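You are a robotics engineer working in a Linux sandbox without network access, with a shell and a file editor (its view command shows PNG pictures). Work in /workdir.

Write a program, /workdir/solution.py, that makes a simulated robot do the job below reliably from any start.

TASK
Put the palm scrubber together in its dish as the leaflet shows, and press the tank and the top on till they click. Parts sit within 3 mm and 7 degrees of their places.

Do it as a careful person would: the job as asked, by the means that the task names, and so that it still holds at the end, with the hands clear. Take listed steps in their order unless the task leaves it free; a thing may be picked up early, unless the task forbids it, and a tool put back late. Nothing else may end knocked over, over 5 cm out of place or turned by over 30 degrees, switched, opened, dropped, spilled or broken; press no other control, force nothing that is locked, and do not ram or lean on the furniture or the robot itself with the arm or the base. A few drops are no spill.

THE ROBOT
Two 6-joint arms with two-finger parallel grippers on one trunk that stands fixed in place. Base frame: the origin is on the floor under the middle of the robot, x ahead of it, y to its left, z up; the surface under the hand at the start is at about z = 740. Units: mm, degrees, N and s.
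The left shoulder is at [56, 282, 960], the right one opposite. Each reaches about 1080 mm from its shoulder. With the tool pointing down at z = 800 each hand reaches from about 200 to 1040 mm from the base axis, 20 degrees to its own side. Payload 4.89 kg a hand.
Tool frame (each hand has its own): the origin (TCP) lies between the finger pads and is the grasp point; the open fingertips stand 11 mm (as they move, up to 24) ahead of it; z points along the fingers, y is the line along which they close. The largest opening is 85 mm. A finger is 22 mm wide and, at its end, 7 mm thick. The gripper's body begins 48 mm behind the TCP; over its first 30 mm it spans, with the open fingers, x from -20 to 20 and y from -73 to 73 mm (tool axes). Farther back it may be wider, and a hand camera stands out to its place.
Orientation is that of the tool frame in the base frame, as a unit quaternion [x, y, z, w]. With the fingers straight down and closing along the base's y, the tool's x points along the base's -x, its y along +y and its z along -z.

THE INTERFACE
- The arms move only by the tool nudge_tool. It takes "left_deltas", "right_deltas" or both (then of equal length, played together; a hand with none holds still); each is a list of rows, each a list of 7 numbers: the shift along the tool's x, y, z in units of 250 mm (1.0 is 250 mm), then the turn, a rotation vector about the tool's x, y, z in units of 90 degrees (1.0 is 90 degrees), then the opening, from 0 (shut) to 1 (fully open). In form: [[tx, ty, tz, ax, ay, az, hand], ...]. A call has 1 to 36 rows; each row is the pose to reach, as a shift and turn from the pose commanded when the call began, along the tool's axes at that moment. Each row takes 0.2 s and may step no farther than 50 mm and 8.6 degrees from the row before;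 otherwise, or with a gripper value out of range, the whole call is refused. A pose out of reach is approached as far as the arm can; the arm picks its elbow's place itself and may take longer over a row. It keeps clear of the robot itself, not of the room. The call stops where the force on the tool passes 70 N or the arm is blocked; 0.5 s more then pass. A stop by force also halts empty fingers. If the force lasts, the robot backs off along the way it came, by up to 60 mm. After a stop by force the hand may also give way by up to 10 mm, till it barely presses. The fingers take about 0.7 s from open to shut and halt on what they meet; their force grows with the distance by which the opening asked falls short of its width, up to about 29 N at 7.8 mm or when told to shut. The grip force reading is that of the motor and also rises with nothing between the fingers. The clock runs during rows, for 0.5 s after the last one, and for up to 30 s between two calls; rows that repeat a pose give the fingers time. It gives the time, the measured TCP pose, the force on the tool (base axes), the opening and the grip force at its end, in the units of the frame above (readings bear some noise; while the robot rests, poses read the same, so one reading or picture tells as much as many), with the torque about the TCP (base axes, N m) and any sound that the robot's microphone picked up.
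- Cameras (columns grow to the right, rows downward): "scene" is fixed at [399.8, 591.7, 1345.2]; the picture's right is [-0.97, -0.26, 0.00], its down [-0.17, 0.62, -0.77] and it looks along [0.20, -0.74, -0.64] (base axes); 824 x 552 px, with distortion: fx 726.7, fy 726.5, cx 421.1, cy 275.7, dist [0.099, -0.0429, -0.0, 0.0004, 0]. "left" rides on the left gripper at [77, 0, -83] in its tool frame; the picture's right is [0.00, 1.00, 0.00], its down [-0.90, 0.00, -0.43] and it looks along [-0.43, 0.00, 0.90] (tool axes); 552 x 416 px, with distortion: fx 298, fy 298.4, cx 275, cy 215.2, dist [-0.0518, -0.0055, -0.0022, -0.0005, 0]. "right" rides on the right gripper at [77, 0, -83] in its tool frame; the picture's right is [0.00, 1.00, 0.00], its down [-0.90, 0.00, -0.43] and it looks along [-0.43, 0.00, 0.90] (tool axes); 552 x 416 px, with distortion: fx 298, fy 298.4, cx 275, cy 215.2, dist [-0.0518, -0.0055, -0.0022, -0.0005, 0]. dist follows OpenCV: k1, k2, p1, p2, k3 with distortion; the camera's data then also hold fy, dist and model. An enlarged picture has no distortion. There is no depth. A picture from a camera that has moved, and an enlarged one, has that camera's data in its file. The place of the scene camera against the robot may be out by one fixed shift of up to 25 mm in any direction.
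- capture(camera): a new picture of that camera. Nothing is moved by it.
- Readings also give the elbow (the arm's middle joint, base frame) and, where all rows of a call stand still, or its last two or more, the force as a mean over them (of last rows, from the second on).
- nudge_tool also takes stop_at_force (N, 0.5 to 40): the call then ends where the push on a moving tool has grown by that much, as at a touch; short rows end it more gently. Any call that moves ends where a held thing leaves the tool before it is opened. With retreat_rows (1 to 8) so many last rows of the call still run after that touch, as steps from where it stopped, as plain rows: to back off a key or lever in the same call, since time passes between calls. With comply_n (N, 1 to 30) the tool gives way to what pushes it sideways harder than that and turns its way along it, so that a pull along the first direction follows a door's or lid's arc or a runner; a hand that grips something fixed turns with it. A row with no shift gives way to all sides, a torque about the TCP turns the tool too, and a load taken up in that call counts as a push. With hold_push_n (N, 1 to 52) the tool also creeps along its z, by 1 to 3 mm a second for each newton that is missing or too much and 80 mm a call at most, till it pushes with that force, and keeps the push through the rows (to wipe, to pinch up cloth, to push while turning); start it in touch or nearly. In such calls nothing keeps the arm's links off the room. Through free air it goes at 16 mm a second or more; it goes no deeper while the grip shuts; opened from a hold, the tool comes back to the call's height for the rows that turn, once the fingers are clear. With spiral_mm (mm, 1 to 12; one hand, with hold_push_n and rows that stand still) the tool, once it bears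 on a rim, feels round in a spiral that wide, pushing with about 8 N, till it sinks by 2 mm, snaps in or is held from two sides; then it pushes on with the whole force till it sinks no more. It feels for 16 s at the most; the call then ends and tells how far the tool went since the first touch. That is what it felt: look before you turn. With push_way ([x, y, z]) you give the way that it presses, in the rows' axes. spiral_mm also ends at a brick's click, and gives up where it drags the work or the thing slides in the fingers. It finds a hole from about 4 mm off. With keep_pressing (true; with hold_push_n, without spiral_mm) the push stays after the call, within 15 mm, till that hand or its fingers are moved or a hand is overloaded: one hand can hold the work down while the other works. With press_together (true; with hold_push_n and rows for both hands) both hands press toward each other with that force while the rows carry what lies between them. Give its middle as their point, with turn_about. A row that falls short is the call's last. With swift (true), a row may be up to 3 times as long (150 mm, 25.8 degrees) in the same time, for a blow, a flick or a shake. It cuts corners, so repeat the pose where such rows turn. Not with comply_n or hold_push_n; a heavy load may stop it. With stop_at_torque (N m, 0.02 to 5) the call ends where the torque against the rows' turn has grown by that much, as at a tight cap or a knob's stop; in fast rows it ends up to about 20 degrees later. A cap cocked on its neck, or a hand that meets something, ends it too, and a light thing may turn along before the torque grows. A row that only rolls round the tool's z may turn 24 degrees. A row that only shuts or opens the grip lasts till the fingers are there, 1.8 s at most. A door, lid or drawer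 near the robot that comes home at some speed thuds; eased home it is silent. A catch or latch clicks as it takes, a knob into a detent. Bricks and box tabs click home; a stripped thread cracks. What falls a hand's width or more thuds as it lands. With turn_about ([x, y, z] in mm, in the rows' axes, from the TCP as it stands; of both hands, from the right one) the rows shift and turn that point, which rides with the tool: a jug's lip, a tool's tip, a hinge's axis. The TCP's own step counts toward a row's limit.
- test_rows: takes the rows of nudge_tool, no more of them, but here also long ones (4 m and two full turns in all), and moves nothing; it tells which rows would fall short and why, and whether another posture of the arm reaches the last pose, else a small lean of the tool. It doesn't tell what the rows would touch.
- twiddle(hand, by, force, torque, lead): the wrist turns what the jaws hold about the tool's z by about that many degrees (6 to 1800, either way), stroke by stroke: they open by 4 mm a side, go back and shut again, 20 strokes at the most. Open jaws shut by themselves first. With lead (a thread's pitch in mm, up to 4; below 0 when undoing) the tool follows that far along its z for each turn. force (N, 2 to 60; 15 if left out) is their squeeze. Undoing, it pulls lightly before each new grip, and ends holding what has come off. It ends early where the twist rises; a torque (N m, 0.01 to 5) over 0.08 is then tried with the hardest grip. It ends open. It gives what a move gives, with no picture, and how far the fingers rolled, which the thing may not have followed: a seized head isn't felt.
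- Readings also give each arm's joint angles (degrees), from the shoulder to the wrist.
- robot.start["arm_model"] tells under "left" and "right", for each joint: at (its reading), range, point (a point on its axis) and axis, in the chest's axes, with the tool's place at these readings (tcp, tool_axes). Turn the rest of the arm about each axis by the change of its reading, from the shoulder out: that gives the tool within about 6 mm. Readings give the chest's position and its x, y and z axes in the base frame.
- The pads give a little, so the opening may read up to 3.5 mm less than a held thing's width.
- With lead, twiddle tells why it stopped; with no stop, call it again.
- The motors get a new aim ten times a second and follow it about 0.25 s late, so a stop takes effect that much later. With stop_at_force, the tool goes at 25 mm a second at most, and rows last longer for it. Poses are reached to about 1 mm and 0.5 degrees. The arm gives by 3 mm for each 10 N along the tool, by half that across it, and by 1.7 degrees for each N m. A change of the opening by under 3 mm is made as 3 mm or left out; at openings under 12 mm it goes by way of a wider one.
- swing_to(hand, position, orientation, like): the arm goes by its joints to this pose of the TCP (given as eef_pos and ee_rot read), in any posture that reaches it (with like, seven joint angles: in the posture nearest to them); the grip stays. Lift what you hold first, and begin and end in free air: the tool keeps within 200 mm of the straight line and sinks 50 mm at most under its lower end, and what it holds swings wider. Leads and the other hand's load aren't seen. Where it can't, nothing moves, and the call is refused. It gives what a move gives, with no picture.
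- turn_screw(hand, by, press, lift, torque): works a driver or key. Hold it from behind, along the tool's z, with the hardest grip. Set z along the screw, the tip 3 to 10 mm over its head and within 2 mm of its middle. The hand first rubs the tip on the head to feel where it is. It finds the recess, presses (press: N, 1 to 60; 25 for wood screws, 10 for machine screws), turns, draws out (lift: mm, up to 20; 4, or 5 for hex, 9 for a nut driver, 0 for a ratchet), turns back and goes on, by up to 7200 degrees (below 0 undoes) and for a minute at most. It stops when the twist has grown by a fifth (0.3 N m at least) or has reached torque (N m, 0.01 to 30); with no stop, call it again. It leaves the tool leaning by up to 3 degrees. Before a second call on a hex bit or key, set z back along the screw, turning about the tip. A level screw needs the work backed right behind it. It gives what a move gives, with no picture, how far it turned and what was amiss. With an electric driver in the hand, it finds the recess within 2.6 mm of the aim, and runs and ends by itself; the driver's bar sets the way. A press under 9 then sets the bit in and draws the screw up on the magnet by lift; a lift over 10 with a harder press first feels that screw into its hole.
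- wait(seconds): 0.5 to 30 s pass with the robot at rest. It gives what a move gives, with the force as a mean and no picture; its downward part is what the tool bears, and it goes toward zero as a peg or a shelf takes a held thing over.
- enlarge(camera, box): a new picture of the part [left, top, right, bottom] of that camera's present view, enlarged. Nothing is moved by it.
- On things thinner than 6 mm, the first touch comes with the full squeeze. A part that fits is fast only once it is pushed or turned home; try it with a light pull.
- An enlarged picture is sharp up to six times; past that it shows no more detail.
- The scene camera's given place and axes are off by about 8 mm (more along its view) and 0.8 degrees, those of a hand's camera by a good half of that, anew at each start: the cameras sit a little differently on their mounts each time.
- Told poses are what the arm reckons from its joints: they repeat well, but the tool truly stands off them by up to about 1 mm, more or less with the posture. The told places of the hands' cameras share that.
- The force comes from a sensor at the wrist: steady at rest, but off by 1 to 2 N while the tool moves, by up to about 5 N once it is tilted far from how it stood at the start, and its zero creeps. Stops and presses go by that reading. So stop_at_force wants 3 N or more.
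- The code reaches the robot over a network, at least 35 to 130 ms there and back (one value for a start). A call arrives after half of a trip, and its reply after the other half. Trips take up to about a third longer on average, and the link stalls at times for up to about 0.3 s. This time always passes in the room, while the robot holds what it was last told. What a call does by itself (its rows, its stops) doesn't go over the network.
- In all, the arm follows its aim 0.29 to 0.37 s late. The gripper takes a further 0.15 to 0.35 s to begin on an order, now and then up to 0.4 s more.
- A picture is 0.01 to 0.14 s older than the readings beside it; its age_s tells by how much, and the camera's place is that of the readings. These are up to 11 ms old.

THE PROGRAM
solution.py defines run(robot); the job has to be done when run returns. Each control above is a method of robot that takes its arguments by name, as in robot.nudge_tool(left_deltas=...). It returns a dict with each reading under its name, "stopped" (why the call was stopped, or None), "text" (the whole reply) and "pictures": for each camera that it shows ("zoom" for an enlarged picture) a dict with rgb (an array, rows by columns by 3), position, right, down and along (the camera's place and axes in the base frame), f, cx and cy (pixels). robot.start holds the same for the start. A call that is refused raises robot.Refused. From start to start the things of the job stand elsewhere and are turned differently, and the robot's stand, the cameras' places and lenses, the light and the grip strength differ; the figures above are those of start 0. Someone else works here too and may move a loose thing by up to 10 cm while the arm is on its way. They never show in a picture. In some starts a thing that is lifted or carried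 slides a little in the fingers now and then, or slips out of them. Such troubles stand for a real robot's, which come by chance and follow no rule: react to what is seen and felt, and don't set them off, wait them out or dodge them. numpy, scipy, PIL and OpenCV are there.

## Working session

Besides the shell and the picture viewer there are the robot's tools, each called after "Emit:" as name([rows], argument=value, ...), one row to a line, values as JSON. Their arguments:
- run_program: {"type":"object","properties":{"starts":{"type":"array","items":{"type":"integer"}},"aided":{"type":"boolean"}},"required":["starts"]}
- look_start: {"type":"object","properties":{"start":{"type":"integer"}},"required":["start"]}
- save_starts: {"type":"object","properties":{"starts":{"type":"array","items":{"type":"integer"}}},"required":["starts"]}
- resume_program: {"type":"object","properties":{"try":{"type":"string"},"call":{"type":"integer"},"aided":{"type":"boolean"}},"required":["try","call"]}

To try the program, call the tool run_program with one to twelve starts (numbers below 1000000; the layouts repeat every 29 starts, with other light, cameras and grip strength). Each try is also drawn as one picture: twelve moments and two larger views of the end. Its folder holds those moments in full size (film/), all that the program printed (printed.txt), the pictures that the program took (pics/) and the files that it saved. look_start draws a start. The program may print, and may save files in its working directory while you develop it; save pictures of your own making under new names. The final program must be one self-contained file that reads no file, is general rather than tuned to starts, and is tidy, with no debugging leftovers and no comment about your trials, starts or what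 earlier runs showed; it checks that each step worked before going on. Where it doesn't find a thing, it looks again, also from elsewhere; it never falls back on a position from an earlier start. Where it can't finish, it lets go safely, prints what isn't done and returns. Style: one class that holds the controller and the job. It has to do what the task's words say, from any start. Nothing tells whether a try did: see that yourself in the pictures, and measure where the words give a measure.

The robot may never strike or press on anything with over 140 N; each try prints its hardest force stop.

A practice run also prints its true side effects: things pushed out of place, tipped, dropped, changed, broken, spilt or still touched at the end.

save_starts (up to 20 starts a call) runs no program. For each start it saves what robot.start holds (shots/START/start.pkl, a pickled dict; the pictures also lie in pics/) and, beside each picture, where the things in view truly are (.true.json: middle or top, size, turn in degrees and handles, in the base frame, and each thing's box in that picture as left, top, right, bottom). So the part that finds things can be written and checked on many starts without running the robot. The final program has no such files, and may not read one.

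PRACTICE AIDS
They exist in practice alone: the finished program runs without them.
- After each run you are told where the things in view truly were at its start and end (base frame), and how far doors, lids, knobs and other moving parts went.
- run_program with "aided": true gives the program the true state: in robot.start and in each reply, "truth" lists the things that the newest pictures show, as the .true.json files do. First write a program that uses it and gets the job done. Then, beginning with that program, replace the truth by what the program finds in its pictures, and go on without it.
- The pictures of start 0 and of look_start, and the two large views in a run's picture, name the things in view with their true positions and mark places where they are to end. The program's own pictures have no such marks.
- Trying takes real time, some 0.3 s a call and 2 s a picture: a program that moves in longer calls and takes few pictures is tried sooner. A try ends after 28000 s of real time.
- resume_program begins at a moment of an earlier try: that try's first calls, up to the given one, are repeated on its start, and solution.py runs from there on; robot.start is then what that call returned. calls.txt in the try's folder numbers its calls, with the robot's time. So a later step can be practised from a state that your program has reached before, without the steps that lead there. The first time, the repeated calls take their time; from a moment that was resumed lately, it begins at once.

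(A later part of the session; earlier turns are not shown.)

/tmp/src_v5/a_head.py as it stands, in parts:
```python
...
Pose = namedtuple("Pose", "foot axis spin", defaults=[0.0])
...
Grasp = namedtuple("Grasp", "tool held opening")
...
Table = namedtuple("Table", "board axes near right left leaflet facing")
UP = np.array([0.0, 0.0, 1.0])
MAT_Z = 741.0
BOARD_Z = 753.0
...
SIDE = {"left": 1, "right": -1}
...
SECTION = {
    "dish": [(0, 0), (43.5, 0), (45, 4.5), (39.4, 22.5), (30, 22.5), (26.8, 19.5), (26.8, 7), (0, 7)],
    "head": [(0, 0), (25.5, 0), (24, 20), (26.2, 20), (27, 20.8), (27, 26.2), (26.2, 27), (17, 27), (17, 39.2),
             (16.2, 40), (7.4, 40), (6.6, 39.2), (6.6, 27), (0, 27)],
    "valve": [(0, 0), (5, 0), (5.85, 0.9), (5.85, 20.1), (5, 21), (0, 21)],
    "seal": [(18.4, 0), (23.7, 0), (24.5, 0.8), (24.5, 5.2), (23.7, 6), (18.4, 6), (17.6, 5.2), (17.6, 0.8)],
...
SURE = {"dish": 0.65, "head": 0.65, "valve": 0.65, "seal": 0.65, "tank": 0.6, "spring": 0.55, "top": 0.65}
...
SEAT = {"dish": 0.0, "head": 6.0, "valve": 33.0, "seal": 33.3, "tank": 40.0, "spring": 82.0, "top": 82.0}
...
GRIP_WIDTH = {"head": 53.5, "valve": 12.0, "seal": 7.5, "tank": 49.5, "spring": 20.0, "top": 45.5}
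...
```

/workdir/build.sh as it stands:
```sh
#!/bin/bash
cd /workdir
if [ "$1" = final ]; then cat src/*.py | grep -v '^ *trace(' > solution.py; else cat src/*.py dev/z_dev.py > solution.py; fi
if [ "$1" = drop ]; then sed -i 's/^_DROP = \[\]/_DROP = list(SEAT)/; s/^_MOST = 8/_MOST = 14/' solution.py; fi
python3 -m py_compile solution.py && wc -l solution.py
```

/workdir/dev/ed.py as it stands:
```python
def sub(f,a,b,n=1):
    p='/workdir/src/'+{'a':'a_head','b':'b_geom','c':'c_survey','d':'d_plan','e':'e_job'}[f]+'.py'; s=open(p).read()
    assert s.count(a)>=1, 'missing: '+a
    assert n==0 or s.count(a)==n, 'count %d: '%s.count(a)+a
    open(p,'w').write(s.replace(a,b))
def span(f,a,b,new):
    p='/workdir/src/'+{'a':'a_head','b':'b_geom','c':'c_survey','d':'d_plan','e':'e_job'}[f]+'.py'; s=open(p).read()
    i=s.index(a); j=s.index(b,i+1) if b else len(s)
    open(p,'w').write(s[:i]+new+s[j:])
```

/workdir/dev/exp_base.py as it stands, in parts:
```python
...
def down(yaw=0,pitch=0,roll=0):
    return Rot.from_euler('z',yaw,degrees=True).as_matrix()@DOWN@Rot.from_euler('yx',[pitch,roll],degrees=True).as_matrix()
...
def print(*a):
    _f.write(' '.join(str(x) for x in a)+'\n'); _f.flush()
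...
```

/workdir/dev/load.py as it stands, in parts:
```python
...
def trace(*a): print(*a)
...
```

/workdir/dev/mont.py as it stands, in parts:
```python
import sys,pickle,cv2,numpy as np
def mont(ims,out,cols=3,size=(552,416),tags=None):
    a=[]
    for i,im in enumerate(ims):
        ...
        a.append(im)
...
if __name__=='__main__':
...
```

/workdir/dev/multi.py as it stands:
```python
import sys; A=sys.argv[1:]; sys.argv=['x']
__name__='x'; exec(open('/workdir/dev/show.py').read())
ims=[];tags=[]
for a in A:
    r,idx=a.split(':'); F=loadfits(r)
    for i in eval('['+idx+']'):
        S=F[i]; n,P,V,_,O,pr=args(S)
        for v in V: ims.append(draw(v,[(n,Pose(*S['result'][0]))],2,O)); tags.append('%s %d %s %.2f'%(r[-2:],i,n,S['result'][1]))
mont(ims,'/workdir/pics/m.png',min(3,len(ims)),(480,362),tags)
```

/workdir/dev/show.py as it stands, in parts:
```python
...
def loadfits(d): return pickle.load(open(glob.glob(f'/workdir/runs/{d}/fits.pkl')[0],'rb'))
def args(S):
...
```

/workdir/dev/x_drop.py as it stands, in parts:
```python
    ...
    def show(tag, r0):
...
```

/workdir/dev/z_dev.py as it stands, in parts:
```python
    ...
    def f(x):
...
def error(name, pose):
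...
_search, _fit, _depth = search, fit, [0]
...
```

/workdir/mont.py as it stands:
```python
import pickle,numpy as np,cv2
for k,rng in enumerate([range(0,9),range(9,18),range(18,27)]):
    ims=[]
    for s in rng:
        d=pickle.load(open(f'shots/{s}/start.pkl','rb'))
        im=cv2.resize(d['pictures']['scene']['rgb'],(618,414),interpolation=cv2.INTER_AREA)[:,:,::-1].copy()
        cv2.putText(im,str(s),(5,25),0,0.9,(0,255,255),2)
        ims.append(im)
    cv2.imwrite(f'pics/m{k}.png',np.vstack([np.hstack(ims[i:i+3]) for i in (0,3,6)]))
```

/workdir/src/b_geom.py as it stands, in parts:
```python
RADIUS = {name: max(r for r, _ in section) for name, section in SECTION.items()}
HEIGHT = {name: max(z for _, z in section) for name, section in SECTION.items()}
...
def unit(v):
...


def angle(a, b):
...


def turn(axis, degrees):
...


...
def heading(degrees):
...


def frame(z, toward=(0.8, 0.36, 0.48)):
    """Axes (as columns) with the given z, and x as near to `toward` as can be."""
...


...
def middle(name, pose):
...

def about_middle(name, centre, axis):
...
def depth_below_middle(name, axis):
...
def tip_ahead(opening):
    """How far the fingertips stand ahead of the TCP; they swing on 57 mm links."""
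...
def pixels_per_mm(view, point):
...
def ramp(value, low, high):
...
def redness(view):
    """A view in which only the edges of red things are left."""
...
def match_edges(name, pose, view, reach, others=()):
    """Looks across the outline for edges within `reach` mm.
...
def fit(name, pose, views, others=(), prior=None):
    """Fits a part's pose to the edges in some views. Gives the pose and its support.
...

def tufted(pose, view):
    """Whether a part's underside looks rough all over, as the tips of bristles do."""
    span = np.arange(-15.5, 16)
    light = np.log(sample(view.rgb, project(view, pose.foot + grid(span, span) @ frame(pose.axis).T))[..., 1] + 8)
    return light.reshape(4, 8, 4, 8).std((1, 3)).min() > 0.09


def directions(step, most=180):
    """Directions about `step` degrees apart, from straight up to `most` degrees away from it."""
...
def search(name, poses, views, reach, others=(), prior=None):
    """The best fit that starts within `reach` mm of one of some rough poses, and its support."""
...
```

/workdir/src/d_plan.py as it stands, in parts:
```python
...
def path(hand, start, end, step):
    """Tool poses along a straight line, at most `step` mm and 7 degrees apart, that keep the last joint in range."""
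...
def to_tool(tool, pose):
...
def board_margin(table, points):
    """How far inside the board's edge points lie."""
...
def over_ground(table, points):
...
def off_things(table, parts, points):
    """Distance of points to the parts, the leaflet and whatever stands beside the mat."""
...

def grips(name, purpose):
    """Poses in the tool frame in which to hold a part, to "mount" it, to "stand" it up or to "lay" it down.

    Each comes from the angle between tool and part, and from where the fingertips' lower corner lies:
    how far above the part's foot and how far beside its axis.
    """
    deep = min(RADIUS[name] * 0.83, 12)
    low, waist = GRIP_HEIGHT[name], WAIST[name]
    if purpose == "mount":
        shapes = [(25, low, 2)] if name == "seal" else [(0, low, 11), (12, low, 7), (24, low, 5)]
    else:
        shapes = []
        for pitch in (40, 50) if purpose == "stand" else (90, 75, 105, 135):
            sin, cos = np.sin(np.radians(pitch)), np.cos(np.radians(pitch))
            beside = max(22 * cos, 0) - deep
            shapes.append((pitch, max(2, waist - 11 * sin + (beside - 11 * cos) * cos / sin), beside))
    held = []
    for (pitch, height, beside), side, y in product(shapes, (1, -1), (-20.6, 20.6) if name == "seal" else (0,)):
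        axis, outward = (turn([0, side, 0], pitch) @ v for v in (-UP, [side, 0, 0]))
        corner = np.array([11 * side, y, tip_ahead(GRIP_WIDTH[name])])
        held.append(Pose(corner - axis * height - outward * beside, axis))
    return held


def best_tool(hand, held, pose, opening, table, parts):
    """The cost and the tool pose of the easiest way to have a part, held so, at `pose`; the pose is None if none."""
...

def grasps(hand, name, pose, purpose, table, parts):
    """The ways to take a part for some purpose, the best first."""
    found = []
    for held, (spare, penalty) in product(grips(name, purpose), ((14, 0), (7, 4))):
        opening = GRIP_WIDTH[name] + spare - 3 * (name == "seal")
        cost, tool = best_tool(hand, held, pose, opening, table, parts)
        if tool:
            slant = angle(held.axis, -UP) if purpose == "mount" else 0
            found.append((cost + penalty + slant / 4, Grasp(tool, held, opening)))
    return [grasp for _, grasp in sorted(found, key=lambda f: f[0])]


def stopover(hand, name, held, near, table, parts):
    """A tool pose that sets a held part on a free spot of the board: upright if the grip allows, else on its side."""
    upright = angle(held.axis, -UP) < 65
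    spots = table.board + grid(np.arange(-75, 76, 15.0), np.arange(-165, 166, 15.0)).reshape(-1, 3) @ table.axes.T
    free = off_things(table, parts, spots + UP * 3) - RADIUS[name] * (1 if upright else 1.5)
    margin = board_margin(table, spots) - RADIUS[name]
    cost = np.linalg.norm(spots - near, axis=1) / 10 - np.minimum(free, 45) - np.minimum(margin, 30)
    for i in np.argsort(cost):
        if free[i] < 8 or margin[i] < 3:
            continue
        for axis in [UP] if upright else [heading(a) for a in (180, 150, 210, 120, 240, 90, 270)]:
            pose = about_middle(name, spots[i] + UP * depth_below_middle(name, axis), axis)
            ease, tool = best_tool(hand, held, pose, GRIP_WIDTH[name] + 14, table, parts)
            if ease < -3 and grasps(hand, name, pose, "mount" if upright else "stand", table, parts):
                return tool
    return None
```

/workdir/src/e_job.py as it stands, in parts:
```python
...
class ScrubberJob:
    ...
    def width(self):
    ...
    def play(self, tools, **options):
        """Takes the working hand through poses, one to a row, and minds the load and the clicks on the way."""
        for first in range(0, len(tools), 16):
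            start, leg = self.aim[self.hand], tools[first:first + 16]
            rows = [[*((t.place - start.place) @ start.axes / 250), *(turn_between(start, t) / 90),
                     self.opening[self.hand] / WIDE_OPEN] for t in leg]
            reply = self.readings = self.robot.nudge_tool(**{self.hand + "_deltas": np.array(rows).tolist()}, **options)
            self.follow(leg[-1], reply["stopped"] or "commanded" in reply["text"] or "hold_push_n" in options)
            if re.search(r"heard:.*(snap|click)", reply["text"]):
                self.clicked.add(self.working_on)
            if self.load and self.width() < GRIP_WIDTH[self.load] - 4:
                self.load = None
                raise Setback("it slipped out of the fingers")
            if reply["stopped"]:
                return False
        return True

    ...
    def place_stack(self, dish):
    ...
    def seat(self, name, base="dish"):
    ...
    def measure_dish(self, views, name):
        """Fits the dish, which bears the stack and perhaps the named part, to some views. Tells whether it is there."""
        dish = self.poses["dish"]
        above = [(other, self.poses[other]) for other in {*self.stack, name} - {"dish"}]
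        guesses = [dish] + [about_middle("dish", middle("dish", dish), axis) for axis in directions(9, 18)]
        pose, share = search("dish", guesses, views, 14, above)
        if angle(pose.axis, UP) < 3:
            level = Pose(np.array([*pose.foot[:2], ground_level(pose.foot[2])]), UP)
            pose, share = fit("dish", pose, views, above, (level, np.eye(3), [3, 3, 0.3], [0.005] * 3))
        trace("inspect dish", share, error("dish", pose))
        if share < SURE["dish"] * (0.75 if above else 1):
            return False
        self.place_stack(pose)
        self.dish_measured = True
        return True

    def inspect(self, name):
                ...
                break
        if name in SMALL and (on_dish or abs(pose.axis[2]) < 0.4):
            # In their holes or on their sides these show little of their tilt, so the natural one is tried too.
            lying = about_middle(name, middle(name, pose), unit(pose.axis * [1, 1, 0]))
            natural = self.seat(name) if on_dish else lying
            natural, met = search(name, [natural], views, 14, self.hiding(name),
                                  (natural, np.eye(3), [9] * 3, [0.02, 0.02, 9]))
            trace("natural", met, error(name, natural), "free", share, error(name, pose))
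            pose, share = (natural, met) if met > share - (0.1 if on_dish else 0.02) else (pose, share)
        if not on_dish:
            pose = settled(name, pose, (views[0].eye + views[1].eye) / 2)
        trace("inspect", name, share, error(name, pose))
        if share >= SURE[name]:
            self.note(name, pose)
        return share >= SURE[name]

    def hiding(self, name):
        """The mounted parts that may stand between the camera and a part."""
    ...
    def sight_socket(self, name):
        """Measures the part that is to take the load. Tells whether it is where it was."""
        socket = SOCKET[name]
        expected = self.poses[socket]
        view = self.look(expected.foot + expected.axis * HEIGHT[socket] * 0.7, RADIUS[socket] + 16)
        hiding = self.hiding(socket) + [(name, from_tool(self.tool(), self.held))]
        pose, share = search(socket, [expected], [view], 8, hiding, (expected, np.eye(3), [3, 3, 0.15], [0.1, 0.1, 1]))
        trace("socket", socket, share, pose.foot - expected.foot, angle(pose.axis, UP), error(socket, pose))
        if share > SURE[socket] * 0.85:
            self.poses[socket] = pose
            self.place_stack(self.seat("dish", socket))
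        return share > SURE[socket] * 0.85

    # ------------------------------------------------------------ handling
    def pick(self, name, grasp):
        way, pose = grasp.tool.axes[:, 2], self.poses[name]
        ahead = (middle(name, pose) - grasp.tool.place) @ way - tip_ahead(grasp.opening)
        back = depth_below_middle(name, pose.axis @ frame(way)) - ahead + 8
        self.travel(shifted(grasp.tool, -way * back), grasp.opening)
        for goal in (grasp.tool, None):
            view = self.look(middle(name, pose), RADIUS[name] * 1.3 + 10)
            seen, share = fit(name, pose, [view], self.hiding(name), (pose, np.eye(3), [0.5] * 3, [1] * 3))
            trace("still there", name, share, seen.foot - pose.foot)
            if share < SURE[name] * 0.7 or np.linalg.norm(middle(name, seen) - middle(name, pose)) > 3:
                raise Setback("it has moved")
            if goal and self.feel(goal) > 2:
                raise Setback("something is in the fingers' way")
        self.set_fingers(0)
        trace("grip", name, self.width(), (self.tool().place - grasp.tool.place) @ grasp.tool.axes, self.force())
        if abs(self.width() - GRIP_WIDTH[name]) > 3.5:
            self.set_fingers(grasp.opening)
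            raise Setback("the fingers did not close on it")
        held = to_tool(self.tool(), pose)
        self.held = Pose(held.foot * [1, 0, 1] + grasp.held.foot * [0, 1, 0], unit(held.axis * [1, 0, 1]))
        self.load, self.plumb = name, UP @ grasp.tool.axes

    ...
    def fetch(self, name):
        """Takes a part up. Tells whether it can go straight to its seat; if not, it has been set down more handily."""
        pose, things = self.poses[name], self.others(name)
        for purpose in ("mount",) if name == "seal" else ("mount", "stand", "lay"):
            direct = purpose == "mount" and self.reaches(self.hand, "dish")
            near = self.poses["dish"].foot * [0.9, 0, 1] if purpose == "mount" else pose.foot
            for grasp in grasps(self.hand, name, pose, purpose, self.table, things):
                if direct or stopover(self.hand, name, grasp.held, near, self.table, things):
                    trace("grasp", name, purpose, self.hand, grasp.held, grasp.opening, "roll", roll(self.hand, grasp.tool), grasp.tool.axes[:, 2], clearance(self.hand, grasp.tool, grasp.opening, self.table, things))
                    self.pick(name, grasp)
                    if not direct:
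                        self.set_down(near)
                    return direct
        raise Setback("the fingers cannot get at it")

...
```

View /workdir/pics/m.png

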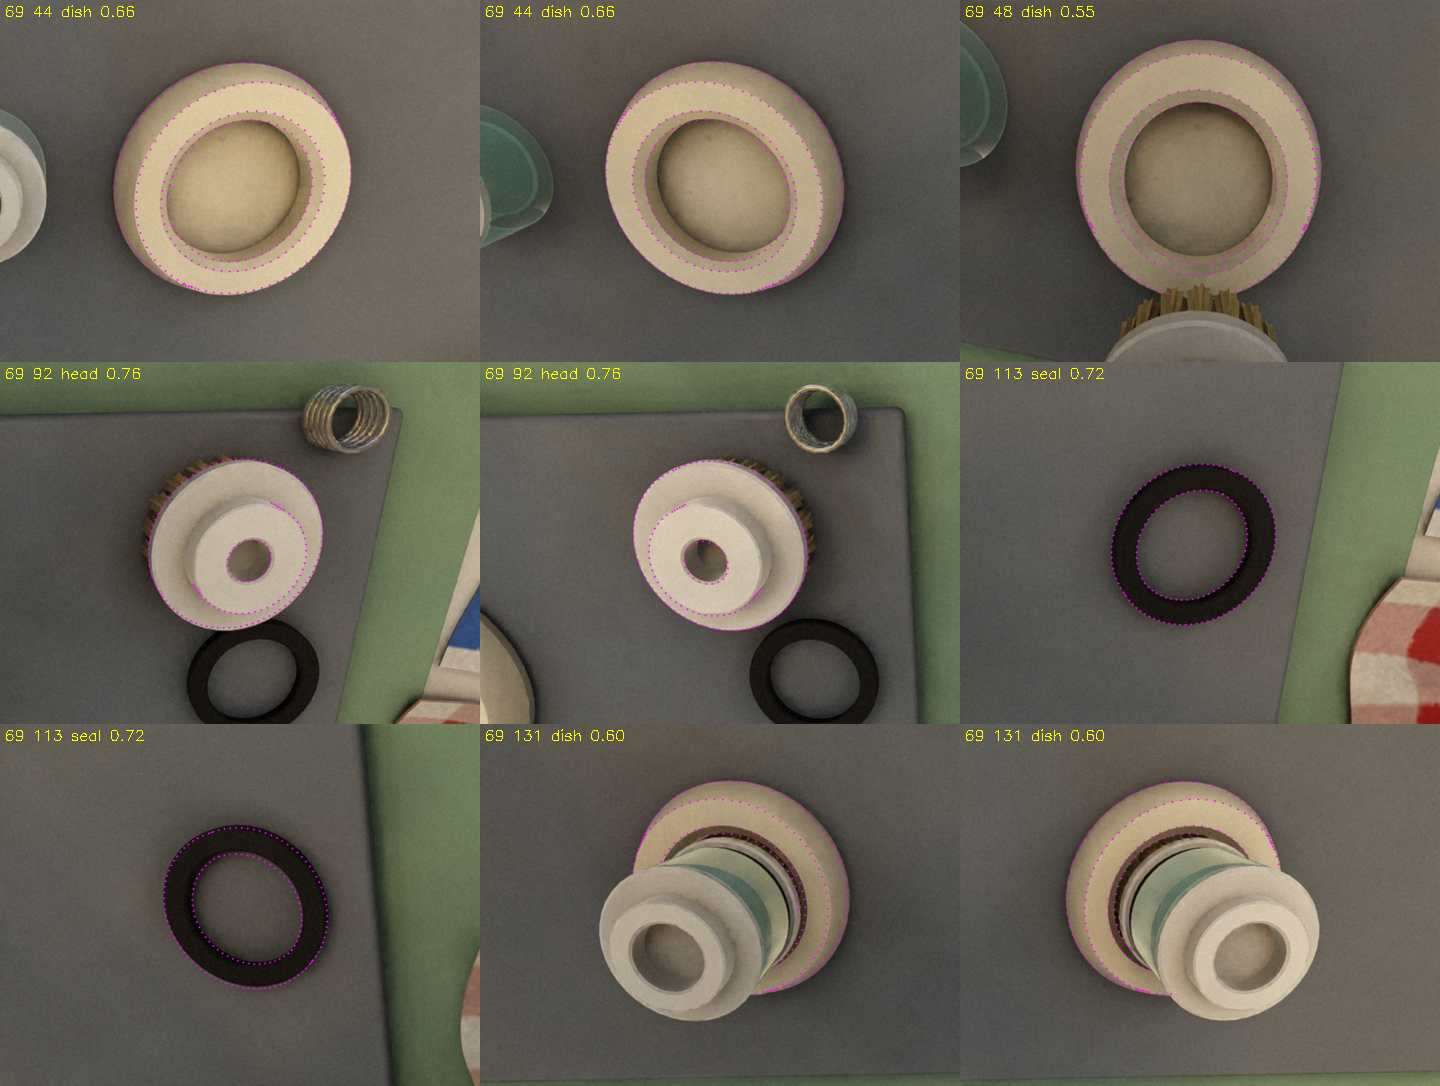

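```bash
cd /workdir && cat > dev/t28.py <<'E'
import sys; A=sys.argv[1:]; sys.argv=['x']
__name__='x'; exec(open('/workdir/dev/show.py').read()); __name__='__main__'
F=loadfits('051_start1069')
for i in (44,48,92,113,131):
    S=F[i]; n,P,V,_,O,pr=args(S); p=Pose(*S['result'][0])
    for v in V:
        _,_,o,s=match_edges(n,p,v,0.5,O)
        q,sh=fit(n,p,[v],O,(p,np.eye(3),[1]*3,[.5]*3))
        print(i,n,len(o),'str',ramp(s,0,.4).mean().round(2),'off',ramp(np.abs(o),.6,.25)[s>.2].mean().round(2),'single',round(sh,2),q.foot-p.foot,'noise',np.median(np.linalg.norm(v.gradient[0],axis=2)),pixels_per_mm(v,p.foot))
import glob
for r in sorted(glob.glob('runs/051*')+glob.glob('runs/041*')):
    F=loadfits(r[5:]); S=[s for s in F if s['name']=='dish' and len(s['views'])==2][0]; n,P,V,_,O,pr=args(S); p=Pose(*S['result'][0]);v=V[0]
    _,_,o,s=match_edges(n,p,v,0.5,O)
    print(r,'str',ramp(s,0,.4).mean().round(2),'off',ramp(np.abs(o),.6,.25)[s>.2].mean().round(2),'noise',np.median(np.linalg.norm(v.gradient[0],axis=2)), np.percentile(3*s/(1-s),[10,25,50]), v.rgb.mean())
E
python3 dev/t28.py
```

```text
44 dish 394 str 0.96 off 0.61 single 0.97 [-0.05 -0.89  1.5 ] noise 0.8728411 2.820824727379453
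44 dish 394 str 0.98 off 0.74 single 0.94 [-0.36  0.7   1.25] noise 0.8665588 2.828951166764215
48 dish 387 str 0.86 off 0.63 single 0.86 [-0.04  0.02  1.86] noise 0.88714296 2.9872814585977254
92 head 245 str 0.91 off 0.84 single 0.95 [ 0.83 -0.09  0.7 ] noise 0.9481305 3.2438403680224686
92 head 245 str 0.93 off 0.8 single 0.94 [0.08 0.19 0.36] noise 1.003509 3.242250884752603
113 seal 243 str 1.0 off 1.0 single 1.0 [-0.14 -0.26  0.73] noise 0.8608006 3.6518729174061004
113 seal 243 str 0.76 off 0.57 single 1.0 [-0.97  0.54  0.85] noise 0.8596889 3.6582091163615447
131 dish 271 str 0.76 off 0.48 single 0.94 [-0.31  1.28  2.25] noise 0.87797403 2.5996546274102137
131 dish 280 str 0.98 off 0.85 single 0.97 [-0.08 -0.25  1.79] noise 0.884045 2.5971324288140885
runs/041_start116 str 0.95 off 0.94 noise 0.3871767 [ 3.63  7.44 18.54] 104.595184
runs/041_start117 str 0.99 off 0.96 noise 0.69340557 [ 6.29 12.15 18.44] 103.94984
runs/041_start118 str 0.98 off 0.97 noise 0.39152247 [ 6.59 11.11 18.39] 102.35077
runs/041_start119 str 0.98 off 0.92 noise 0.75434077 [ 6.36 11.74 18.46] 105.52651
runs/041_start120 str 0.97 off 0.94 noise 0.7538909 [ 3.7   9.35 19.15] 102.04648
runs/041_start121 str 0.99 off 0.95 noise 0.50881636 [ 9.32 14.38 22.18] 120.51192
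runs/041_start122 str 0.98 off 0.74 noise 0.5390352 [ 6.69 10.1  17.54] 103.63985
runs/041_start124 str 0.98 off 0.95 noise 0.6616988 [ 9.09 12.56 21.63] 122.26277
runs/041_start125 str 0.99 off 0.95 noise 0.5318823 [ 5.59 10.47 17.43] 102.84828
runs/041_start126 str 0.97 off 0.96 noise 0.5694362 [ 4.42  9.94 18.03] 86.43832
runs/041_start140 str 0.98 off 0.97 noise 0.5343664 [ 7.44 12.01 20.46] 108.16446
runs/051_start1012 str 0.98 off 0.95 noise 0.4208148 [ 6.59  8.58 18.27] 114.86273
runs/051_start1014 str 0.98 off 0.97 noise 0.3667872 [ 5.56  9.22 16.33] 90.19078
runs/051_start1021 str 0.98 off 0.95 noise 0.73041344 [ 6.   12.56 28.87] 159.56664
runs/051_start1038 str 0.97 off 0.95 noise 0.5042051 [ 6.56  9.09 19.04] 130.28226
runs/051_start1043 str 0.99 off 0.92 noise 0.57532024 [ 5.86 10.15 19.45] 97.112785
runs/051_start1069 str 0.94 off 0.62 noise 0.8728411 [ 6.07 11.01 18.63] 111.635666
runs/051_start1071 str 0.98 off 0.91 noise 0.7547773 [ 7.52 12.64 20.43] 109.30009
runs/051_start1075 str 0.98 off 0.97 noise 0.98078173 [ 7.61 13.11 20.84] 105.3635
runs/051_start1076 str 0.99 off 0.96 noise 0.35229996 [ 7.8  13.79 23.79] 122.71562
```

```bash
cd /workdir && cat > dev/t29.py <<'E'
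import sys; A=sys.argv[1:]; sys.argv=['x']
__name__='x'; exec(open('/workdir/dev/show.py').read()); __name__='__main__'
from multiprocessing import Pool
cv2.setNumThreads(1)
def one(r):
    try: F=loadfits(r[5:])
    except Exception: return []
    out=[]
    for i,S in enumerate(F):
        if S['name']=='table': continue
        if not (len(S['views'])==2 or (S['reach']==8 and S['prior'] and S['prior'][2][2]==0.15)): continue
        t=[t for k,t in S['T'].items() if k.endswith(S['name'])]
        if not t: continue
        n,P,V,_,O,pr=args(S); p=Pose(*S['result'][0])
        if n=='valve': V=[redness(v) for v in V]
        e=np.linalg.norm(middle(n,p)-t[0]['centre'])
        sh=np.mean([_fit(n,p,[v],O,(p,np.eye(3),[1]*3,[.3]*3))[1] for v in V])
        out.append((r[5:],i,n,len(V),e,S['result'][1],sh,angle(p.axis,UP),t[0]['tilt']))
    return out
R=sorted(r for r in glob.glob('runs/0*') if int(r[5:8])>=33)
with Pool(2) as P: D=sum(P.map(one,R,1),[])
pickle.dump(D,open('/tmp/t29.pkl','wb'))
for n in SEAT:
    G=np.array([d[5:7] for d in D if d[2]==n and d[4]<3.5]); B=np.array([d[5:7] for d in D if d[2]==n and d[4]>=3.5])
    print(n,len(G),'good',np.percentile(G,[0,1,5,50],axis=0).T.round(2).tolist(),len(B),'bad',len(B) and np.percentile(B,[50,90,100],axis=0).T.round(2).tolist())
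for d in D:
    if (d[4]>=3.5 and d[6]>.5) or (d[4]<3.5 and d[6]<.72): print(d[:4],np.round(d[4:],2))
E
time python3 dev/t29.py
```

```text
multiprocessing.pool.RemoteTraceback: 
"""
Traceback (most recent call last):
  File "/workdir/dev/t29.py", line 17, in one
    sh=np.mean([_fit(n,p,[v],O,(p,np.eye(3),[1]*3,[.3]*3))[1] for v in V])
                ^^^^
NameError: name '_fit' is not defined. Did you mean: 'fit'?
"""

The above exception was the direct cause of the following exception:

Traceback (most recent call last):
  File "/workdir/dev/t29.py", line 21, in <module>
    with Pool(2) as P: D=sum(P.map(one,R,1),[])
                             ~~~~~^^^^^^^^^
NameError: name '_fit' is not defined

real	0m1.965s
user	0m2.377s
sys	0m0.735s
```

```bash
cd /workdir && sed -i 's/_fit(/fit(/' dev/t29.py && time python3 dev/t29.py
```

```text
dish 554 good [[0.55, 0.61, 0.68, 0.89], [0.83, 0.87, 0.9, 0.95]] 0 bad 0
head 193 good [[0.43, 0.48, 0.5, 0.91], [0.77, 0.8, 0.82, 0.93]] 38 bad [[0.42, 0.46, 0.64], [0.42, 0.46, 0.64]]
valve 112 good [[0.7, 0.74, 0.77, 0.87], [0.74, 0.74, 0.78, 0.89]] 7 bad [[0.14, 0.27, 0.28], [0.14, 0.27, 0.28]]
seal 70 good [[0.72, 0.79, 0.87, 0.96], [0.91, 0.91, 0.92, 0.96]] 2 bad [[0.38, 0.57, 0.61], [0.38, 0.57, 0.62]]
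tank 131 good [[0.75, 0.76, 0.79, 0.87], [0.75, 0.76, 0.81, 0.88]] 4 bad [[0.26, 0.3, 0.31], [0.31, 0.32, 0.32]]
spring 112 good [[0.71, 0.71, 0.78, 0.84], [0.74, 0.75, 0.8, 0.85]] 1 bad [[0.09, 0.09, 0.09], [0.09, 0.09, 0.09]]
top 64 good [[0.68, 0.72, 0.77, 0.94], [0.79, 0.8, 0.91, 0.95]] 1 bad [[0.14, 0.14, 0.14], [0.15, 0.15, 0.15]]
('033_start101', 100, 'seal', 2) [57.51  0.61  0.62 76.97  0.  ]
('033_start102', 426, 'head', 2) [193.73   0.64   0.64 159.98 127.  ]
real	1m28.910s
user	2m52.613s
sys	0m0.721s
```

```bash
cd /workdir && cat > /tmp/e.py <<'E'
exec(open('dev/ed.py').read())
sub('b','''def tufted(pose, view):''','''def certainty(name, pose, views, others):
    """A pose's support if it may shift a little for each view, since the arm's reckoning is off by a millimetre."""
    return np.mean([fit(name, pose, [view], others, (pose, np.eye(3), [1] * 3, [0.3] * 3))[1] for view in views])


def tufted(pose, view):''')
sub('e','''        pose, share = search("dish", guesses, views, 14, above)
''','''        pose, _ = search("dish", guesses, views, 14, above)
''')
sub('e','''            pose, share = fit("dish", pose, views, above, (level, np.eye(3), [3, 3, 0.3], [0.005] * 3))
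        trace("inspect dish", share, error("dish", pose))
        if share < SURE["dish"] * (0.75 if above else 1):''','''            pose, _ = fit("dish", pose, views, above, (level, np.eye(3), [3, 3, 0.3], [0.005] * 3))
        trace("inspect dish", certainty("dish", pose, views, above), error("dish", pose))
        if certainty("dish", pose, views, above) < SURE["dish"] * (0.8 if above else 1):''')
sub('e','''            pose, share = (natural, met) if met > share - (0.1 if on_dish else 0.02) else (pose, share)
''','''            if met > share - (0.1 if on_dish else 0.02):
                pose = natural
        share = certainty(name, pose, views, self.hiding(name))
''')
sub('e','''        pose, share = search(socket, [expected], [view], 8, hiding, (expected, np.eye(3), [3, 3, 0.15], [0.1, 0.1, 1]))
        trace("socket", socket, share, pose.foot - expected.foot, angle(pose.axis, UP), error(socket, pose))
        if share > SURE[socket] * 0.85:
            self.poses[socket] = pose
            self.place_stack(self.seat("dish", socket))
        return share > SURE[socket] * 0.85
''','''        pose, _ = search(socket, [expected], [view], 8, hiding, (expected, np.eye(3), [3, 3, 0.15], [0.1, 0.1, 1]))
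        trace("socket", socket, certainty(socket, pose, [view], hiding), pose.foot - expected.foot, angle(pose.axis, UP), error(socket, pose))
        if certainty(socket, pose, [view], hiding) < SURE[socket] * 0.9:
            return False
        self.poses[socket] = pose
        self.place_stack(self.seat("dish", socket))
        return True
''')
E
python3 /tmp/e.py && ./build.sh drop && cp -r src /tmp/src_v6
```

```text
1565 solution.py
```

Emit:
run_program(starts=[1040], aided=true)

```text
start 1040: the program ran to its end; ended at 192 s after 105 calls; force stops 0; side effects: none; picture: runs/052_start1040/film.png
truly, at the start (base frame, mm): scrubber dish middle [595.0, -94.0, 764.0], turned -89.0 degrees; bristle head middle [707.0, 59.0, 768.0], turned 88.0 degrees; soap valve middle [697.0, -52.0, 752.0], turned 57.0 degrees; tank seal middle [592.0, 62.0, 756.0], turned 46.0 degrees; pump spring middle [498.0, 74.0, 763.0], turned -6.0 degrees; soap tank middle [591.0, -191.0, 779.0], turned 29.0 degrees; pump top middle [484.0, -129.0, 763.0], turned 102.0 degrees; tray divider middle [575.0, -317.0, 766.0], turned 0.0 degrees; striped glass cloth middle [498.0, 255.0, 750.0], its own corners [[601.0, 356.0, 745.0], [440.0, 382.0, 741.0], [404.0, 141.0, 741.0], [592.0, 141.0, 743.0]], 55% lying open; cloth tray middle [605.0, -480.0, 760.0], turned -90.0 degrees; checked tea towel middle [707.0, 251.0, 754.0], its own corners [[754.0, 287.0, 748.0], [651.0, 364.0, 726.0], [605.0, 135.0, 748.0], [817.0, 157.0, 741.0]], 37% lying open; scrubber leaflet middle [841.0, -121.0, 874.0], turned -90.0 degrees; small grey board middle [595.0, -94.0, 747.0], turned -89.0 degrees; shortbread box middle [605.0, -710.0, 756.0], turned 3.0 degrees
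truly, at the end (base frame, mm): scrubber dish middle [595.0, -94.0, 764.0], turned -89.0 degrees; bristle head middle [720.0, -55.0, 767.0], turned 134.0 degrees; soap valve middle [695.0, -38.0, 753.0], turned 89.0 degrees; tank seal middle [592.0, 62.0, 756.0], turned 46.0 degrees; pump spring middle [498.0, 74.0, 763.0], turned -6.0 degrees; soap tank middle [591.0, -191.0, 779.0], turned 29.0 degrees; pump top middle [484.0, -129.0, 763.0], turned 102.0 degrees; cloth tray middle [605.0, -480.0, 760.0], turned -90.0 degrees; lemon curd jar middle [485.0, -710.0, 766.0], turned -90.0 degrees; tray divider middle [575.0, -317.0, 766.0], turned 0.0 degrees; striped glass cloth middle [498.0, 255.0, 750.0], its own corners [[601.0, 356.0, 745.0], [440.0, 382.0, 741.0], [404.0, 141.0, 741.0], [592.0, 141.0, 743.0]], 55% lying open; shortbread box middle [605.0, -710.0, 756.0], turned 3.0 degrees; plum jam jar middle [475.0, -805.0, 766.0], turned -90.0 degrees; fudge box middle [590.0, -800.0, 755.0], turned -4.0 degrees; checked tea towel middle [707.0, 251.0, 754.0], its own corners [[754.0, 287.0, 748.0], [651.0, 364.0, 726.0], [605.0, 135.0, 748.0], [817.0, 157.0, 741.0]], 37% lying open
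Not done (head: the fingers cannot get at it). Still to be mounted: head, valve, seal, tank, spring, top
```

```bash
cd /workdir && ./ev 052_start1040 'INJECT|SETB|state|grasp|inspect|carry|table' 200; python3 dev/multi.py 052_start1040:-1
```

```text
 8 s0 table ([ 596.45 -100.11 753. ] 444.45 -308.11 133.89 [ 748.44 -101.44 741. ])
 13 s1 table ([ 597.48 -101. 753. ] 395.48 -309.00 133.00 [ 750.48 -102.34 741. ])
 51 s29 table ([595.17 -94.71 753. ] 395.17 -302.71 137.29 [748.17 -94.71 741. ])
 72 s52 inspect dish 0.96 ERR [ 0.5 -0.5 0.2] tilt 0.0/0 at [595.0, -94.0, 764.0]
 75 s57 inspect head 0.95 ERR [ 0.4 -0.3 -0.5] tilt 17.1/17 at [707.0, 59.0, 768.0]
 75 s57 state head 189.73 -11.46 17.14
 75 s57 grasp head mount right 67.50 roll -6.24 [-0.29 -0.01 -0.96] (20.22 16.61)
 85 s59 carry head 5 9 [24.1 30.19 36.27]
 92 s65 INJECTED DROP head 0 4 [595.2, -93.4, 820.5]
 92 s65 SETBACK head it slipped out of the fingers
 101 s69 inspect head 0.28 ERR [ 7.2 104.3 -32. ] tilt 111.5/127 at [720.0, -55.0, 767.0]
 111 s70 table ([594.37 -94.78 753. ] 394.37 -300.78 137.22 [748.37 -94.78 741. ])
 131 s93 inspect head 0.65 ERR [ 2.1 -0.3 -3.1] tilt 147.9/127 at [720.0, -55.0, 767.0]
 158 s116 inspect head 0.80 ERR [ 0.3 -0.9 -0.5] tilt 126.0/127 at [720.0, -55.0, 767.0]
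 158 s116 state head 130.82 -12.62 126.02
 158 s116 SETBACK head the fingers cannot get at it
 164 s119 inspect head 0.66 ERR [ 4.7 2.3 -8.9] tilt 158.6/127 at [720.0, -55.0, 767.0]
 164 s119 state head 135.97 -21.02 158.59
 164 s119 SETBACK head the fingers cannot get at it
 171 s122 inspect head 0.80 ERR [-0.2 -0.7 0.5] tilt 125.5/127 at [720.0, -55.0, 767.0]
 171 s122 state head 130.39 -11.59 125.51
 171 s122 SETBACK head the fingers cannot get at it
 177 s126 inspect head 0.82 ERR [ 0. -0.8 0.2] tilt 125.9/127 at [720.0, -55.0, 767.0]
 177 s126 state head 130.53 -11.92 125.95
 177 s126 SETBACK head the fingers cannot get at it
```

View /workdir/pics/m.png

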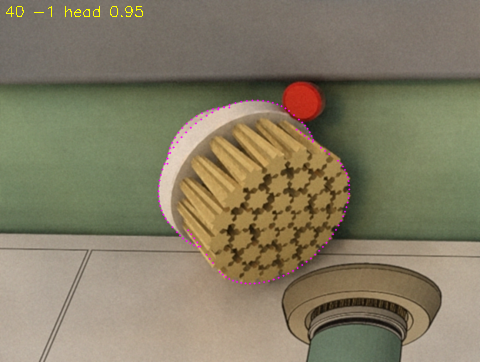

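```bash
cd /workdir && cat dev/load.py | head -40; cat > dev/t30.py <<'E'
import sys; A=sys.argv[1:]; sys.argv=['x']
__name__='x'; exec(open('/workdir/dev/show.py').read()); __name__='__main__'
import os
from multiprocessing import Pool
cv2.setNumThreads(1)
if not os.path.exists('/tmp/worlds.pkl'):
    W={}
    for r in sorted(glob.glob('runs/0[345]*')):
        try: F=loadfits(r[5:])
        except Exception: continue
        T=[s for s in F if s['name']=='table' and s['result'] and len(s['result'])==7]
        if len(T)<3: continue
        S=T[2]; P={n:about_middle(n,t['centre'],UP) for n in SEAT for k,t in S['T'].items() if k.endswith(n)}
        if len(P)==7: W[int(r.split('start')[1])%29]=(list(S['result']),{n:tuple(p) for n,p in P.items()})
    pickle.dump(W,open('/tmp/worlds.pkl','wb'))
W=pickle.load(open('/tmp/worlds.pkl','rb')); K=sorted(W)
TILT=dict(head=[0,87,127,180],valve=[0,90,90,90],seal=[0],tank=[0,90,90,180],spring=[0,90,90],top=[0,90,180])
def case(k):
    rng=np.random.default_rng(k); t,P=W[K[k%len(K)]]; t=Table(*t); P={n:Pose(*p) for n,p in P.items()}
    order=list(SEAT); i=rng.integers(1,7); n=order[i]
    for m in order[1:i]: P[m]=Pose(P['dish'].foot+UP*SEAT[m],UP)
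    things=[(m,p) for m,p in P.items() if m!=n]
    ti=rng.choice(TILT[n]); ax=turn(heading(rng.uniform(0,360)),ti)@UP
    r,z=np.array(SECTION[n]).T; a=np.radians(np.arange(0,360,15))
    body=np.stack([np.outer(r,np.cos(a)),np.outer(r,np.sin(a)),np.outer(z-HEIGHT[n]/2,1+0*a)],-1).reshape(-1,3)@frame(ax).T
    def at(c):
        c=np.array([*c[:2],(BOARD_Z if board_margin(t,c)>0 else MAT_Z)+depth_below_middle(n,ax)])
        ok=over_ground(t,body+c).min()>-.5 and off_things(t,things,body+c).min()>-2 and c[0]>t.near
        return c,ok
    while True:
        c,ok=at(np.array([rng.uniform(t.near,t.leaflet[0]+30),rng.uniform(t.right,t.left),0]))
        if ok: break
    if rng.random()<.5:
        d=heading(rng.uniform(0,360))
        for s in range(40):
            c2,ok=at(c+2*d)
            if not ok: break
            c=c2
    return t,things,n,about_middle(n,c,ax),ti
def can(t,things,n,p):
    for hand in sorted(SIDE,key=lambda h:-SIDE[h]*p.foot[1])[:1]:
        for purpose in PURP(n):
            for g in grasps(hand,n,p,purpose,t,things):
                if purpose=='mount' or stopover(hand,n,g.held,p.foot,t,things): return purpose
PURP=lambda n:("mount",) if n=='seal' else ("mount","stand","lay")
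def one(k):
    t,things,n,p,ti=case(k); r=can(t,things,n,p); c=middle(n,p)
    return k,n,int(ti),r,r or can(t,[],n,p),round((c-t.leaflet)@t.facing),round(board_margin(t,c)),round(min(c[1]-t.right,t.left-c[1]))
if not A:
    with Pool(2) as P: D=P.map(one,range(400),5)
    print(len(K)); from collections import Counter; print(Counter(d[3] for d in D))
    for d in sorted(D,key=lambda d:d[1:3]):
        if not d[3]: print(d)
E
time python3 dev/t30.py
```

```text
import glob,pickle,sys,time
sys.path.insert(0,'/workdir/dev')
from mont import mont
for _f in sorted(glob.glob('/workdir/src/*.py')): exec(compile(open(_f).read(),_f,'exec'))
np.set_printoptions(precision=2,suppress=True,linewidth=160)
def mkview(l,cal=np.zeros(6)):
    h=l['cam']
    if h=='scene': return picture_view(l['pic'])
    return picture_view(l['pic'],cal,(np.array(l['read'][h+'_eef_pos']),Rotation.from_quat(l['read'][h+'_ee_rot']).as_matrix()),l['read'][h+'_grip_width'])
def truth(l,n): return [t for k,t in l['T'].items() if k.endswith(n)][0]
def draw(v,items,k=1,others=()):
    im=cv2.resize(np.clip(v.rgb,0,255).astype(np.uint8),None,fx=k,fy=k,interpolation=cv2.INTER_CUBIC)
    for n,p in items:
        for q in visible_outline(n,p,v,RADIUS[n]/14,others)[1]: cv2.circle(im,tuple(np.round(((q+.5)*k-.5)*16).astype(int)),14*k,(255,0,255),-1,cv2.LINE_AA,4)
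    return im
from scipy.optimize import least_squares
RUNS=['009_start10','011_start16','011_start2','013_start6','013_start15','013_start23','013_start20','013_start12']
def trueaxes(l,n):
    t=truth(l,n); b=truth(l,'board')
    if t['tilt']<3: return [UP]
    if t['tilt']<45:
        d=heading(b['yaw']+90); d=d*np.sign((np.array(t['centre'])-b['centre'])@d)
        return [UP*np.cos(np.radians(t['tilt']))+d*np.sin(np.radians(t['tilt']))]
    return [heading(t['yaw']+90),heading(t['yaw']-90)]
import json
def shot(s):
    T={}
    for f in glob.glob(f'/workdir/shots/{s}/pics/*.true.json'):
        J=json.load(open(f)); J=J if isinstance(J,list) else J['things']
        T.update({t['name']:t for t in J})
    return pickle.load(open(f'/workdir/shots/{s}/start.pkl','rb')),dict(T=T)
def trace(*a): print(*a)
def runpic(r,i,cal=np.zeros(6)):
    p=json.load(open('/workdir/runs/%s/pics/%03d_zoom.json'%(r,i))); p['rgb']=cv2.imread('/workdir/runs/%s/pics/%03d_zoom.png'%(r,i))[...,::-1]
    return picture_view(p,cal)
23
Counter({'mount': 138, 'stand': 110, 'lay': 108, None: 44})
(207, 'head', 87, None, 'lay', 44, -27, 211)
(325, 'head', 87, None, 'stand', 64, 1, 129)
(57, 'head', 127, None, None, 19, -57, 171)
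(69, 'head', 127, None, None, 19, -41, 117)
(277, 'head', 127, None, None, 193, 5, 17)
(283, 'head', 127, None, 'lay', 116, -38, 174)
(147, 'head', 180, None, 'lay', 77, -21, 100)
(340, 'head', 180, None, None, 30, -69, 20)
(3, 'spring', 0, None, 'mount', 50, -11, 183)
(5, 'spring', 90, None, 'stand', 196, 57, 161)
(22, 'spring', 90, None, None, 252, -13, 158)
(50, 'spring', 90, None, None, 163, -13, 16)
(73, 'spring', 90, None, None, 271, -27, 7)
(82, 'spring', 90, None, None, 273, -7, 18)
(104, 'spring', 90, None, None, 278, -20, 3)
(153, 'spring', 90, None, None, 291, -13, 78)
(170, 'spring', 90, None, None, 11, -46, 16)
(181, 'spring', 90, None, 'stand', 173, 73, 174)
(224, 'spring', 90, None, 'lay', 12, -66, 182)
(262, 'spring', 90, None, None, 57, -54, 4)
(268, 'spring', 90, None, None, 19, -70, 126)
(342, 'spring', 90, None, None, 273, -11, 14)
(379, 'spring', 90, None, None, 278, -13, 205)
(381, 'spring', 90, None, None, 19, -51, 178)
(40, 'tank', 90, None, None, 106, 4, 24)
(138, 'tank', 90, None, None, 150, 0, 20)
(308, 'tank', 90, None, None, 22, -61, 214)
(7, 'top', 90, None, None, 19, -120, 71)
(33, 'top', 90, None, 'stand', 88, 40, 204)
(243, 'top', 90, None, None, 67, -19, 21)
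(208, 'top', 180, None, None, 25, -75, 17)
(112, 'valve', 0, None, 'stand', 66, -6, 8)
(126, 'valve', 0, None, None, 326, -73, 1)
(21, 'valve', 90, None, None, 90, -20, 6)
(105, 'valve', 90, None, 'stand', 307, -46, 140)
(176, 'valve', 90, None, None, 77, -20, 5)
(196, 'valve', 90, None, None, 12, -96, 26)
(202, 'valve', 90, None, None, 61, -9, 132)
(247, 'valve', 90, None, 'stand', 172, 92, 117)
(254, 'valve', 90, None, None, 69, -16, 79)
(275, 'valve', 90, None, None, 366, -93, 18)
(288, 'valve', 90, None, None, 10, -96, 52)
(301, 'valve', 90, None, 'stand', 217, 3, 32)
(305, 'valve', 90, None, 'stand', 189, 47, 211)
real	1m43.339s
user	3m17.469s
sys	0m1.448s
```

```bash
cd /workdir && cat > /tmp/e.py <<'E'
exec(open('dev/ed.py').read())
sub('d','''def grips(name, purpose):
    """Poses in the tool frame in which to hold a part, to "mount" it, to "stand" it up or to "lay" it down.
''','''def flanks(name, axis):
    """How far a part with this axis (tool frame) reaches from its middle toward each finger."""
    return np.array([depth_below_middle(name, side * axis[[2, 0, 1]]) for side in (1, -1)])


def grip_width(name, held):
    return GRIP_WIDTH[name] if abs(held.axis[1]) < 0.3 else flanks(name, held.axis).sum()


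def end_grips(name):
    """Poses in the tool frame in which a part is held by its ends, squarely or aslant."""
    held = []
    for axis, x in product(directions(30), (0, -7, 7)):
        axis = axis[[0, 2, 1]]
        near, far = flanks(name, axis)
        if abs(axis[1]) > 0.3:
            held.append(about_middle(name, [x, (near - far) / 2, tip_ahead(near + far) - grip_depth(name)], axis))
    return held


def grip_depth(name):
    return min(RADIUS[name] * 0.83, 12)


def side_grips(name, purpose):
    """Poses in the tool frame in which to hold a part, to "mount" it, to "stand" it up or to "lay" it down.
''')
sub('d','''    deep = min(RADIUS[name] * 0.83, 12)
''','')
sub('d','max(22 * cos, 0) - deep','max(22 * cos, 0) - grip_depth(name)')
span('d','def grasps(','def stopover','''def grasps(hand, name, pose, purpose, table, parts):
    """The ways to take a part, the best first: for a purpose of `side_grips`, or to "free" it from a tight spot."""
    found = []
    grips = end_grips(name) if purpose == "free" else side_grips(name, purpose)
    for held, (spare, penalty) in product(grips, ((14, 0), (7, 4))):
        opening = grip_width(name, held) + spare - 3 * (name == "seal")
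        cost, tool = best_tool(hand, held, pose, opening, table, parts)
        if tool:
            slant = {"mount": angle(held.axis, -UP), "free": angle(np.abs(held.axis), [0, 1, 0])}.get(purpose, 0)
            found.append((cost + penalty + slant / 4, Grasp(tool, held, opening)))
    return [grasp for _, grasp in sorted(found, key=lambda f: f[0])]


''')
sub('d','best_tool(hand, held, pose, GRIP_WIDTH[name] + 14, table, parts)','best_tool(hand, held, pose, grip_width(name, held) + 14, table, parts)')
sub('e','self.width() < GRIP_WIDTH[self.load] - 4','self.width() < min(GRIP_WIDTH[self.load], grip_width(self.load, self.held)) - 4')
sub('e','abs(self.width() - GRIP_WIDTH[name]) > 3.5','abs(self.width() - grip_width(name, grasp.held)) > 3.5')
sub('e','''        held = to_tool(self.tool(), pose)
        self.held = Pose(held.foot * [1, 0, 1] + grasp.held.foot * [0, 1, 0], unit(held.axis * [1, 0, 1]))
''','''        foot, axis = np.where([False, True, False], grasp.held[:2], to_tool(self.tool(), pose)[:2])
        self.held = Pose(foot, unit(axis))
''')
sub('e','("mount", "stand", "lay"):','("mount", "stand", "lay", "free"):')
E
python3 /tmp/e.py; sed -i 's/"stand","lay")/"stand","lay","free")/' dev/t30.py; python3 - <<'E'
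s=open('/workdir/dev/t30.py').read()
s=s.replace("return purpose\n","return purpose+('%d'%round(angle(np.abs(g.held.axis),[0,1,0])) if purpose=='free' else '')\n").replace("if not d[3]: print(d)","if not d[3] or 'free' in d[3]: print(d)")
open('/workdir/dev/t30.py','w').write(s)
E
time python3 dev/t30.py
```

```text
23
Counter({'mount': 138, 'stand': 110, 'lay': 108, None: 22, 'free30': 22})
(207, 'head', 87, 'free30', 'free30', 44, -27, 211)
(325, 'head', 87, 'free30', 'free30', 64, 1, 129)
(57, 'head', 127, 'free30', 'free30', 19, -57, 171)
(69, 'head', 127, 'free30', 'free30', 19, -41, 117)
(277, 'head', 127, 'free30', 'free30', 193, 5, 17)
(283, 'head', 127, 'free30', 'free30', 116, -38, 174)
(147, 'head', 180, None, 'lay', 77, -21, 100)
(340, 'head', 180, None, None, 30, -69, 20)
(3, 'spring', 0, None, 'mount', 50, -11, 183)
(5, 'spring', 90, None, 'stand', 196, 57, 161)
(22, 'spring', 90, None, 'free60', 252, -13, 158)
(50, 'spring', 90, None, None, 163, -13, 16)
(73, 'spring', 90, None, None, 271, -27, 7)
(82, 'spring', 90, None, None, 273, -7, 18)
(104, 'spring', 90, None, None, 278, -20, 3)
(153, 'spring', 90, 'free30', 'free30', 291, -13, 78)
(170, 'spring', 90, None, None, 11, -46, 16)
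(181, 'spring', 90, 'free30', 'free30', 173, 73, 174)
(224, 'spring', 90, None, 'lay', 12, -66, 182)
(262, 'spring', 90, None, None, 57, -54, 4)
(268, 'spring', 90, 'free30', 'free30', 19, -70, 126)
(342, 'spring', 90, None, None, 273, -11, 14)
(379, 'spring', 90, 'free30', 'free30', 278, -13, 205)
(381, 'spring', 90, None, 'free30', 19, -51, 178)
(40, 'tank', 90, 'free30', 'free30', 106, 4, 24)
(138, 'tank', 90, 'free30', 'free30', 150, 0, 20)
(308, 'tank', 90, 'free30', 'free30', 22, -61, 214)
(7, 'top', 90, 'free30', 'free30', 19, -120, 71)
(33, 'top', 90, 'free30', 'free30', 88, 40, 204)
(243, 'top', 90, 'free30', 'free30', 67, -19, 21)
(208, 'top', 180, None, None, 25, -75, 17)
(112, 'valve', 0, None, 'stand', 66, -6, 8)
(126, 'valve', 0, None, None, 326, -73, 1)
(21, 'valve', 90, None, None, 90, -20, 6)
(105, 'valve', 90, 'free30', 'free30', 307, -46, 140)
(176, 'valve', 90, None, None, 77, -20, 5)
(196, 'valve', 90, None, None, 12, -96, 26)
(202, 'valve', 90, None, None, 61, -9, 132)
(247, 'valve', 90, 'free30', 'free30', 172, 92, 117)
(254, 'valve', 90, 'free30', 'free30', 69, -16, 79)
(275, 'valve', 90, 'free30', 'free30', 366, -93, 18)
(288, 'valve', 90, None, None, 10, -96, 52)
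(301, 'valve', 90, 'free30', 'free30', 217, 3, 32)
(305, 'valve', 90, 'free30', 'free30', 189, 47, 211)
real	2m27.299s
user	4m49.035s
sys	0m0.138s
```

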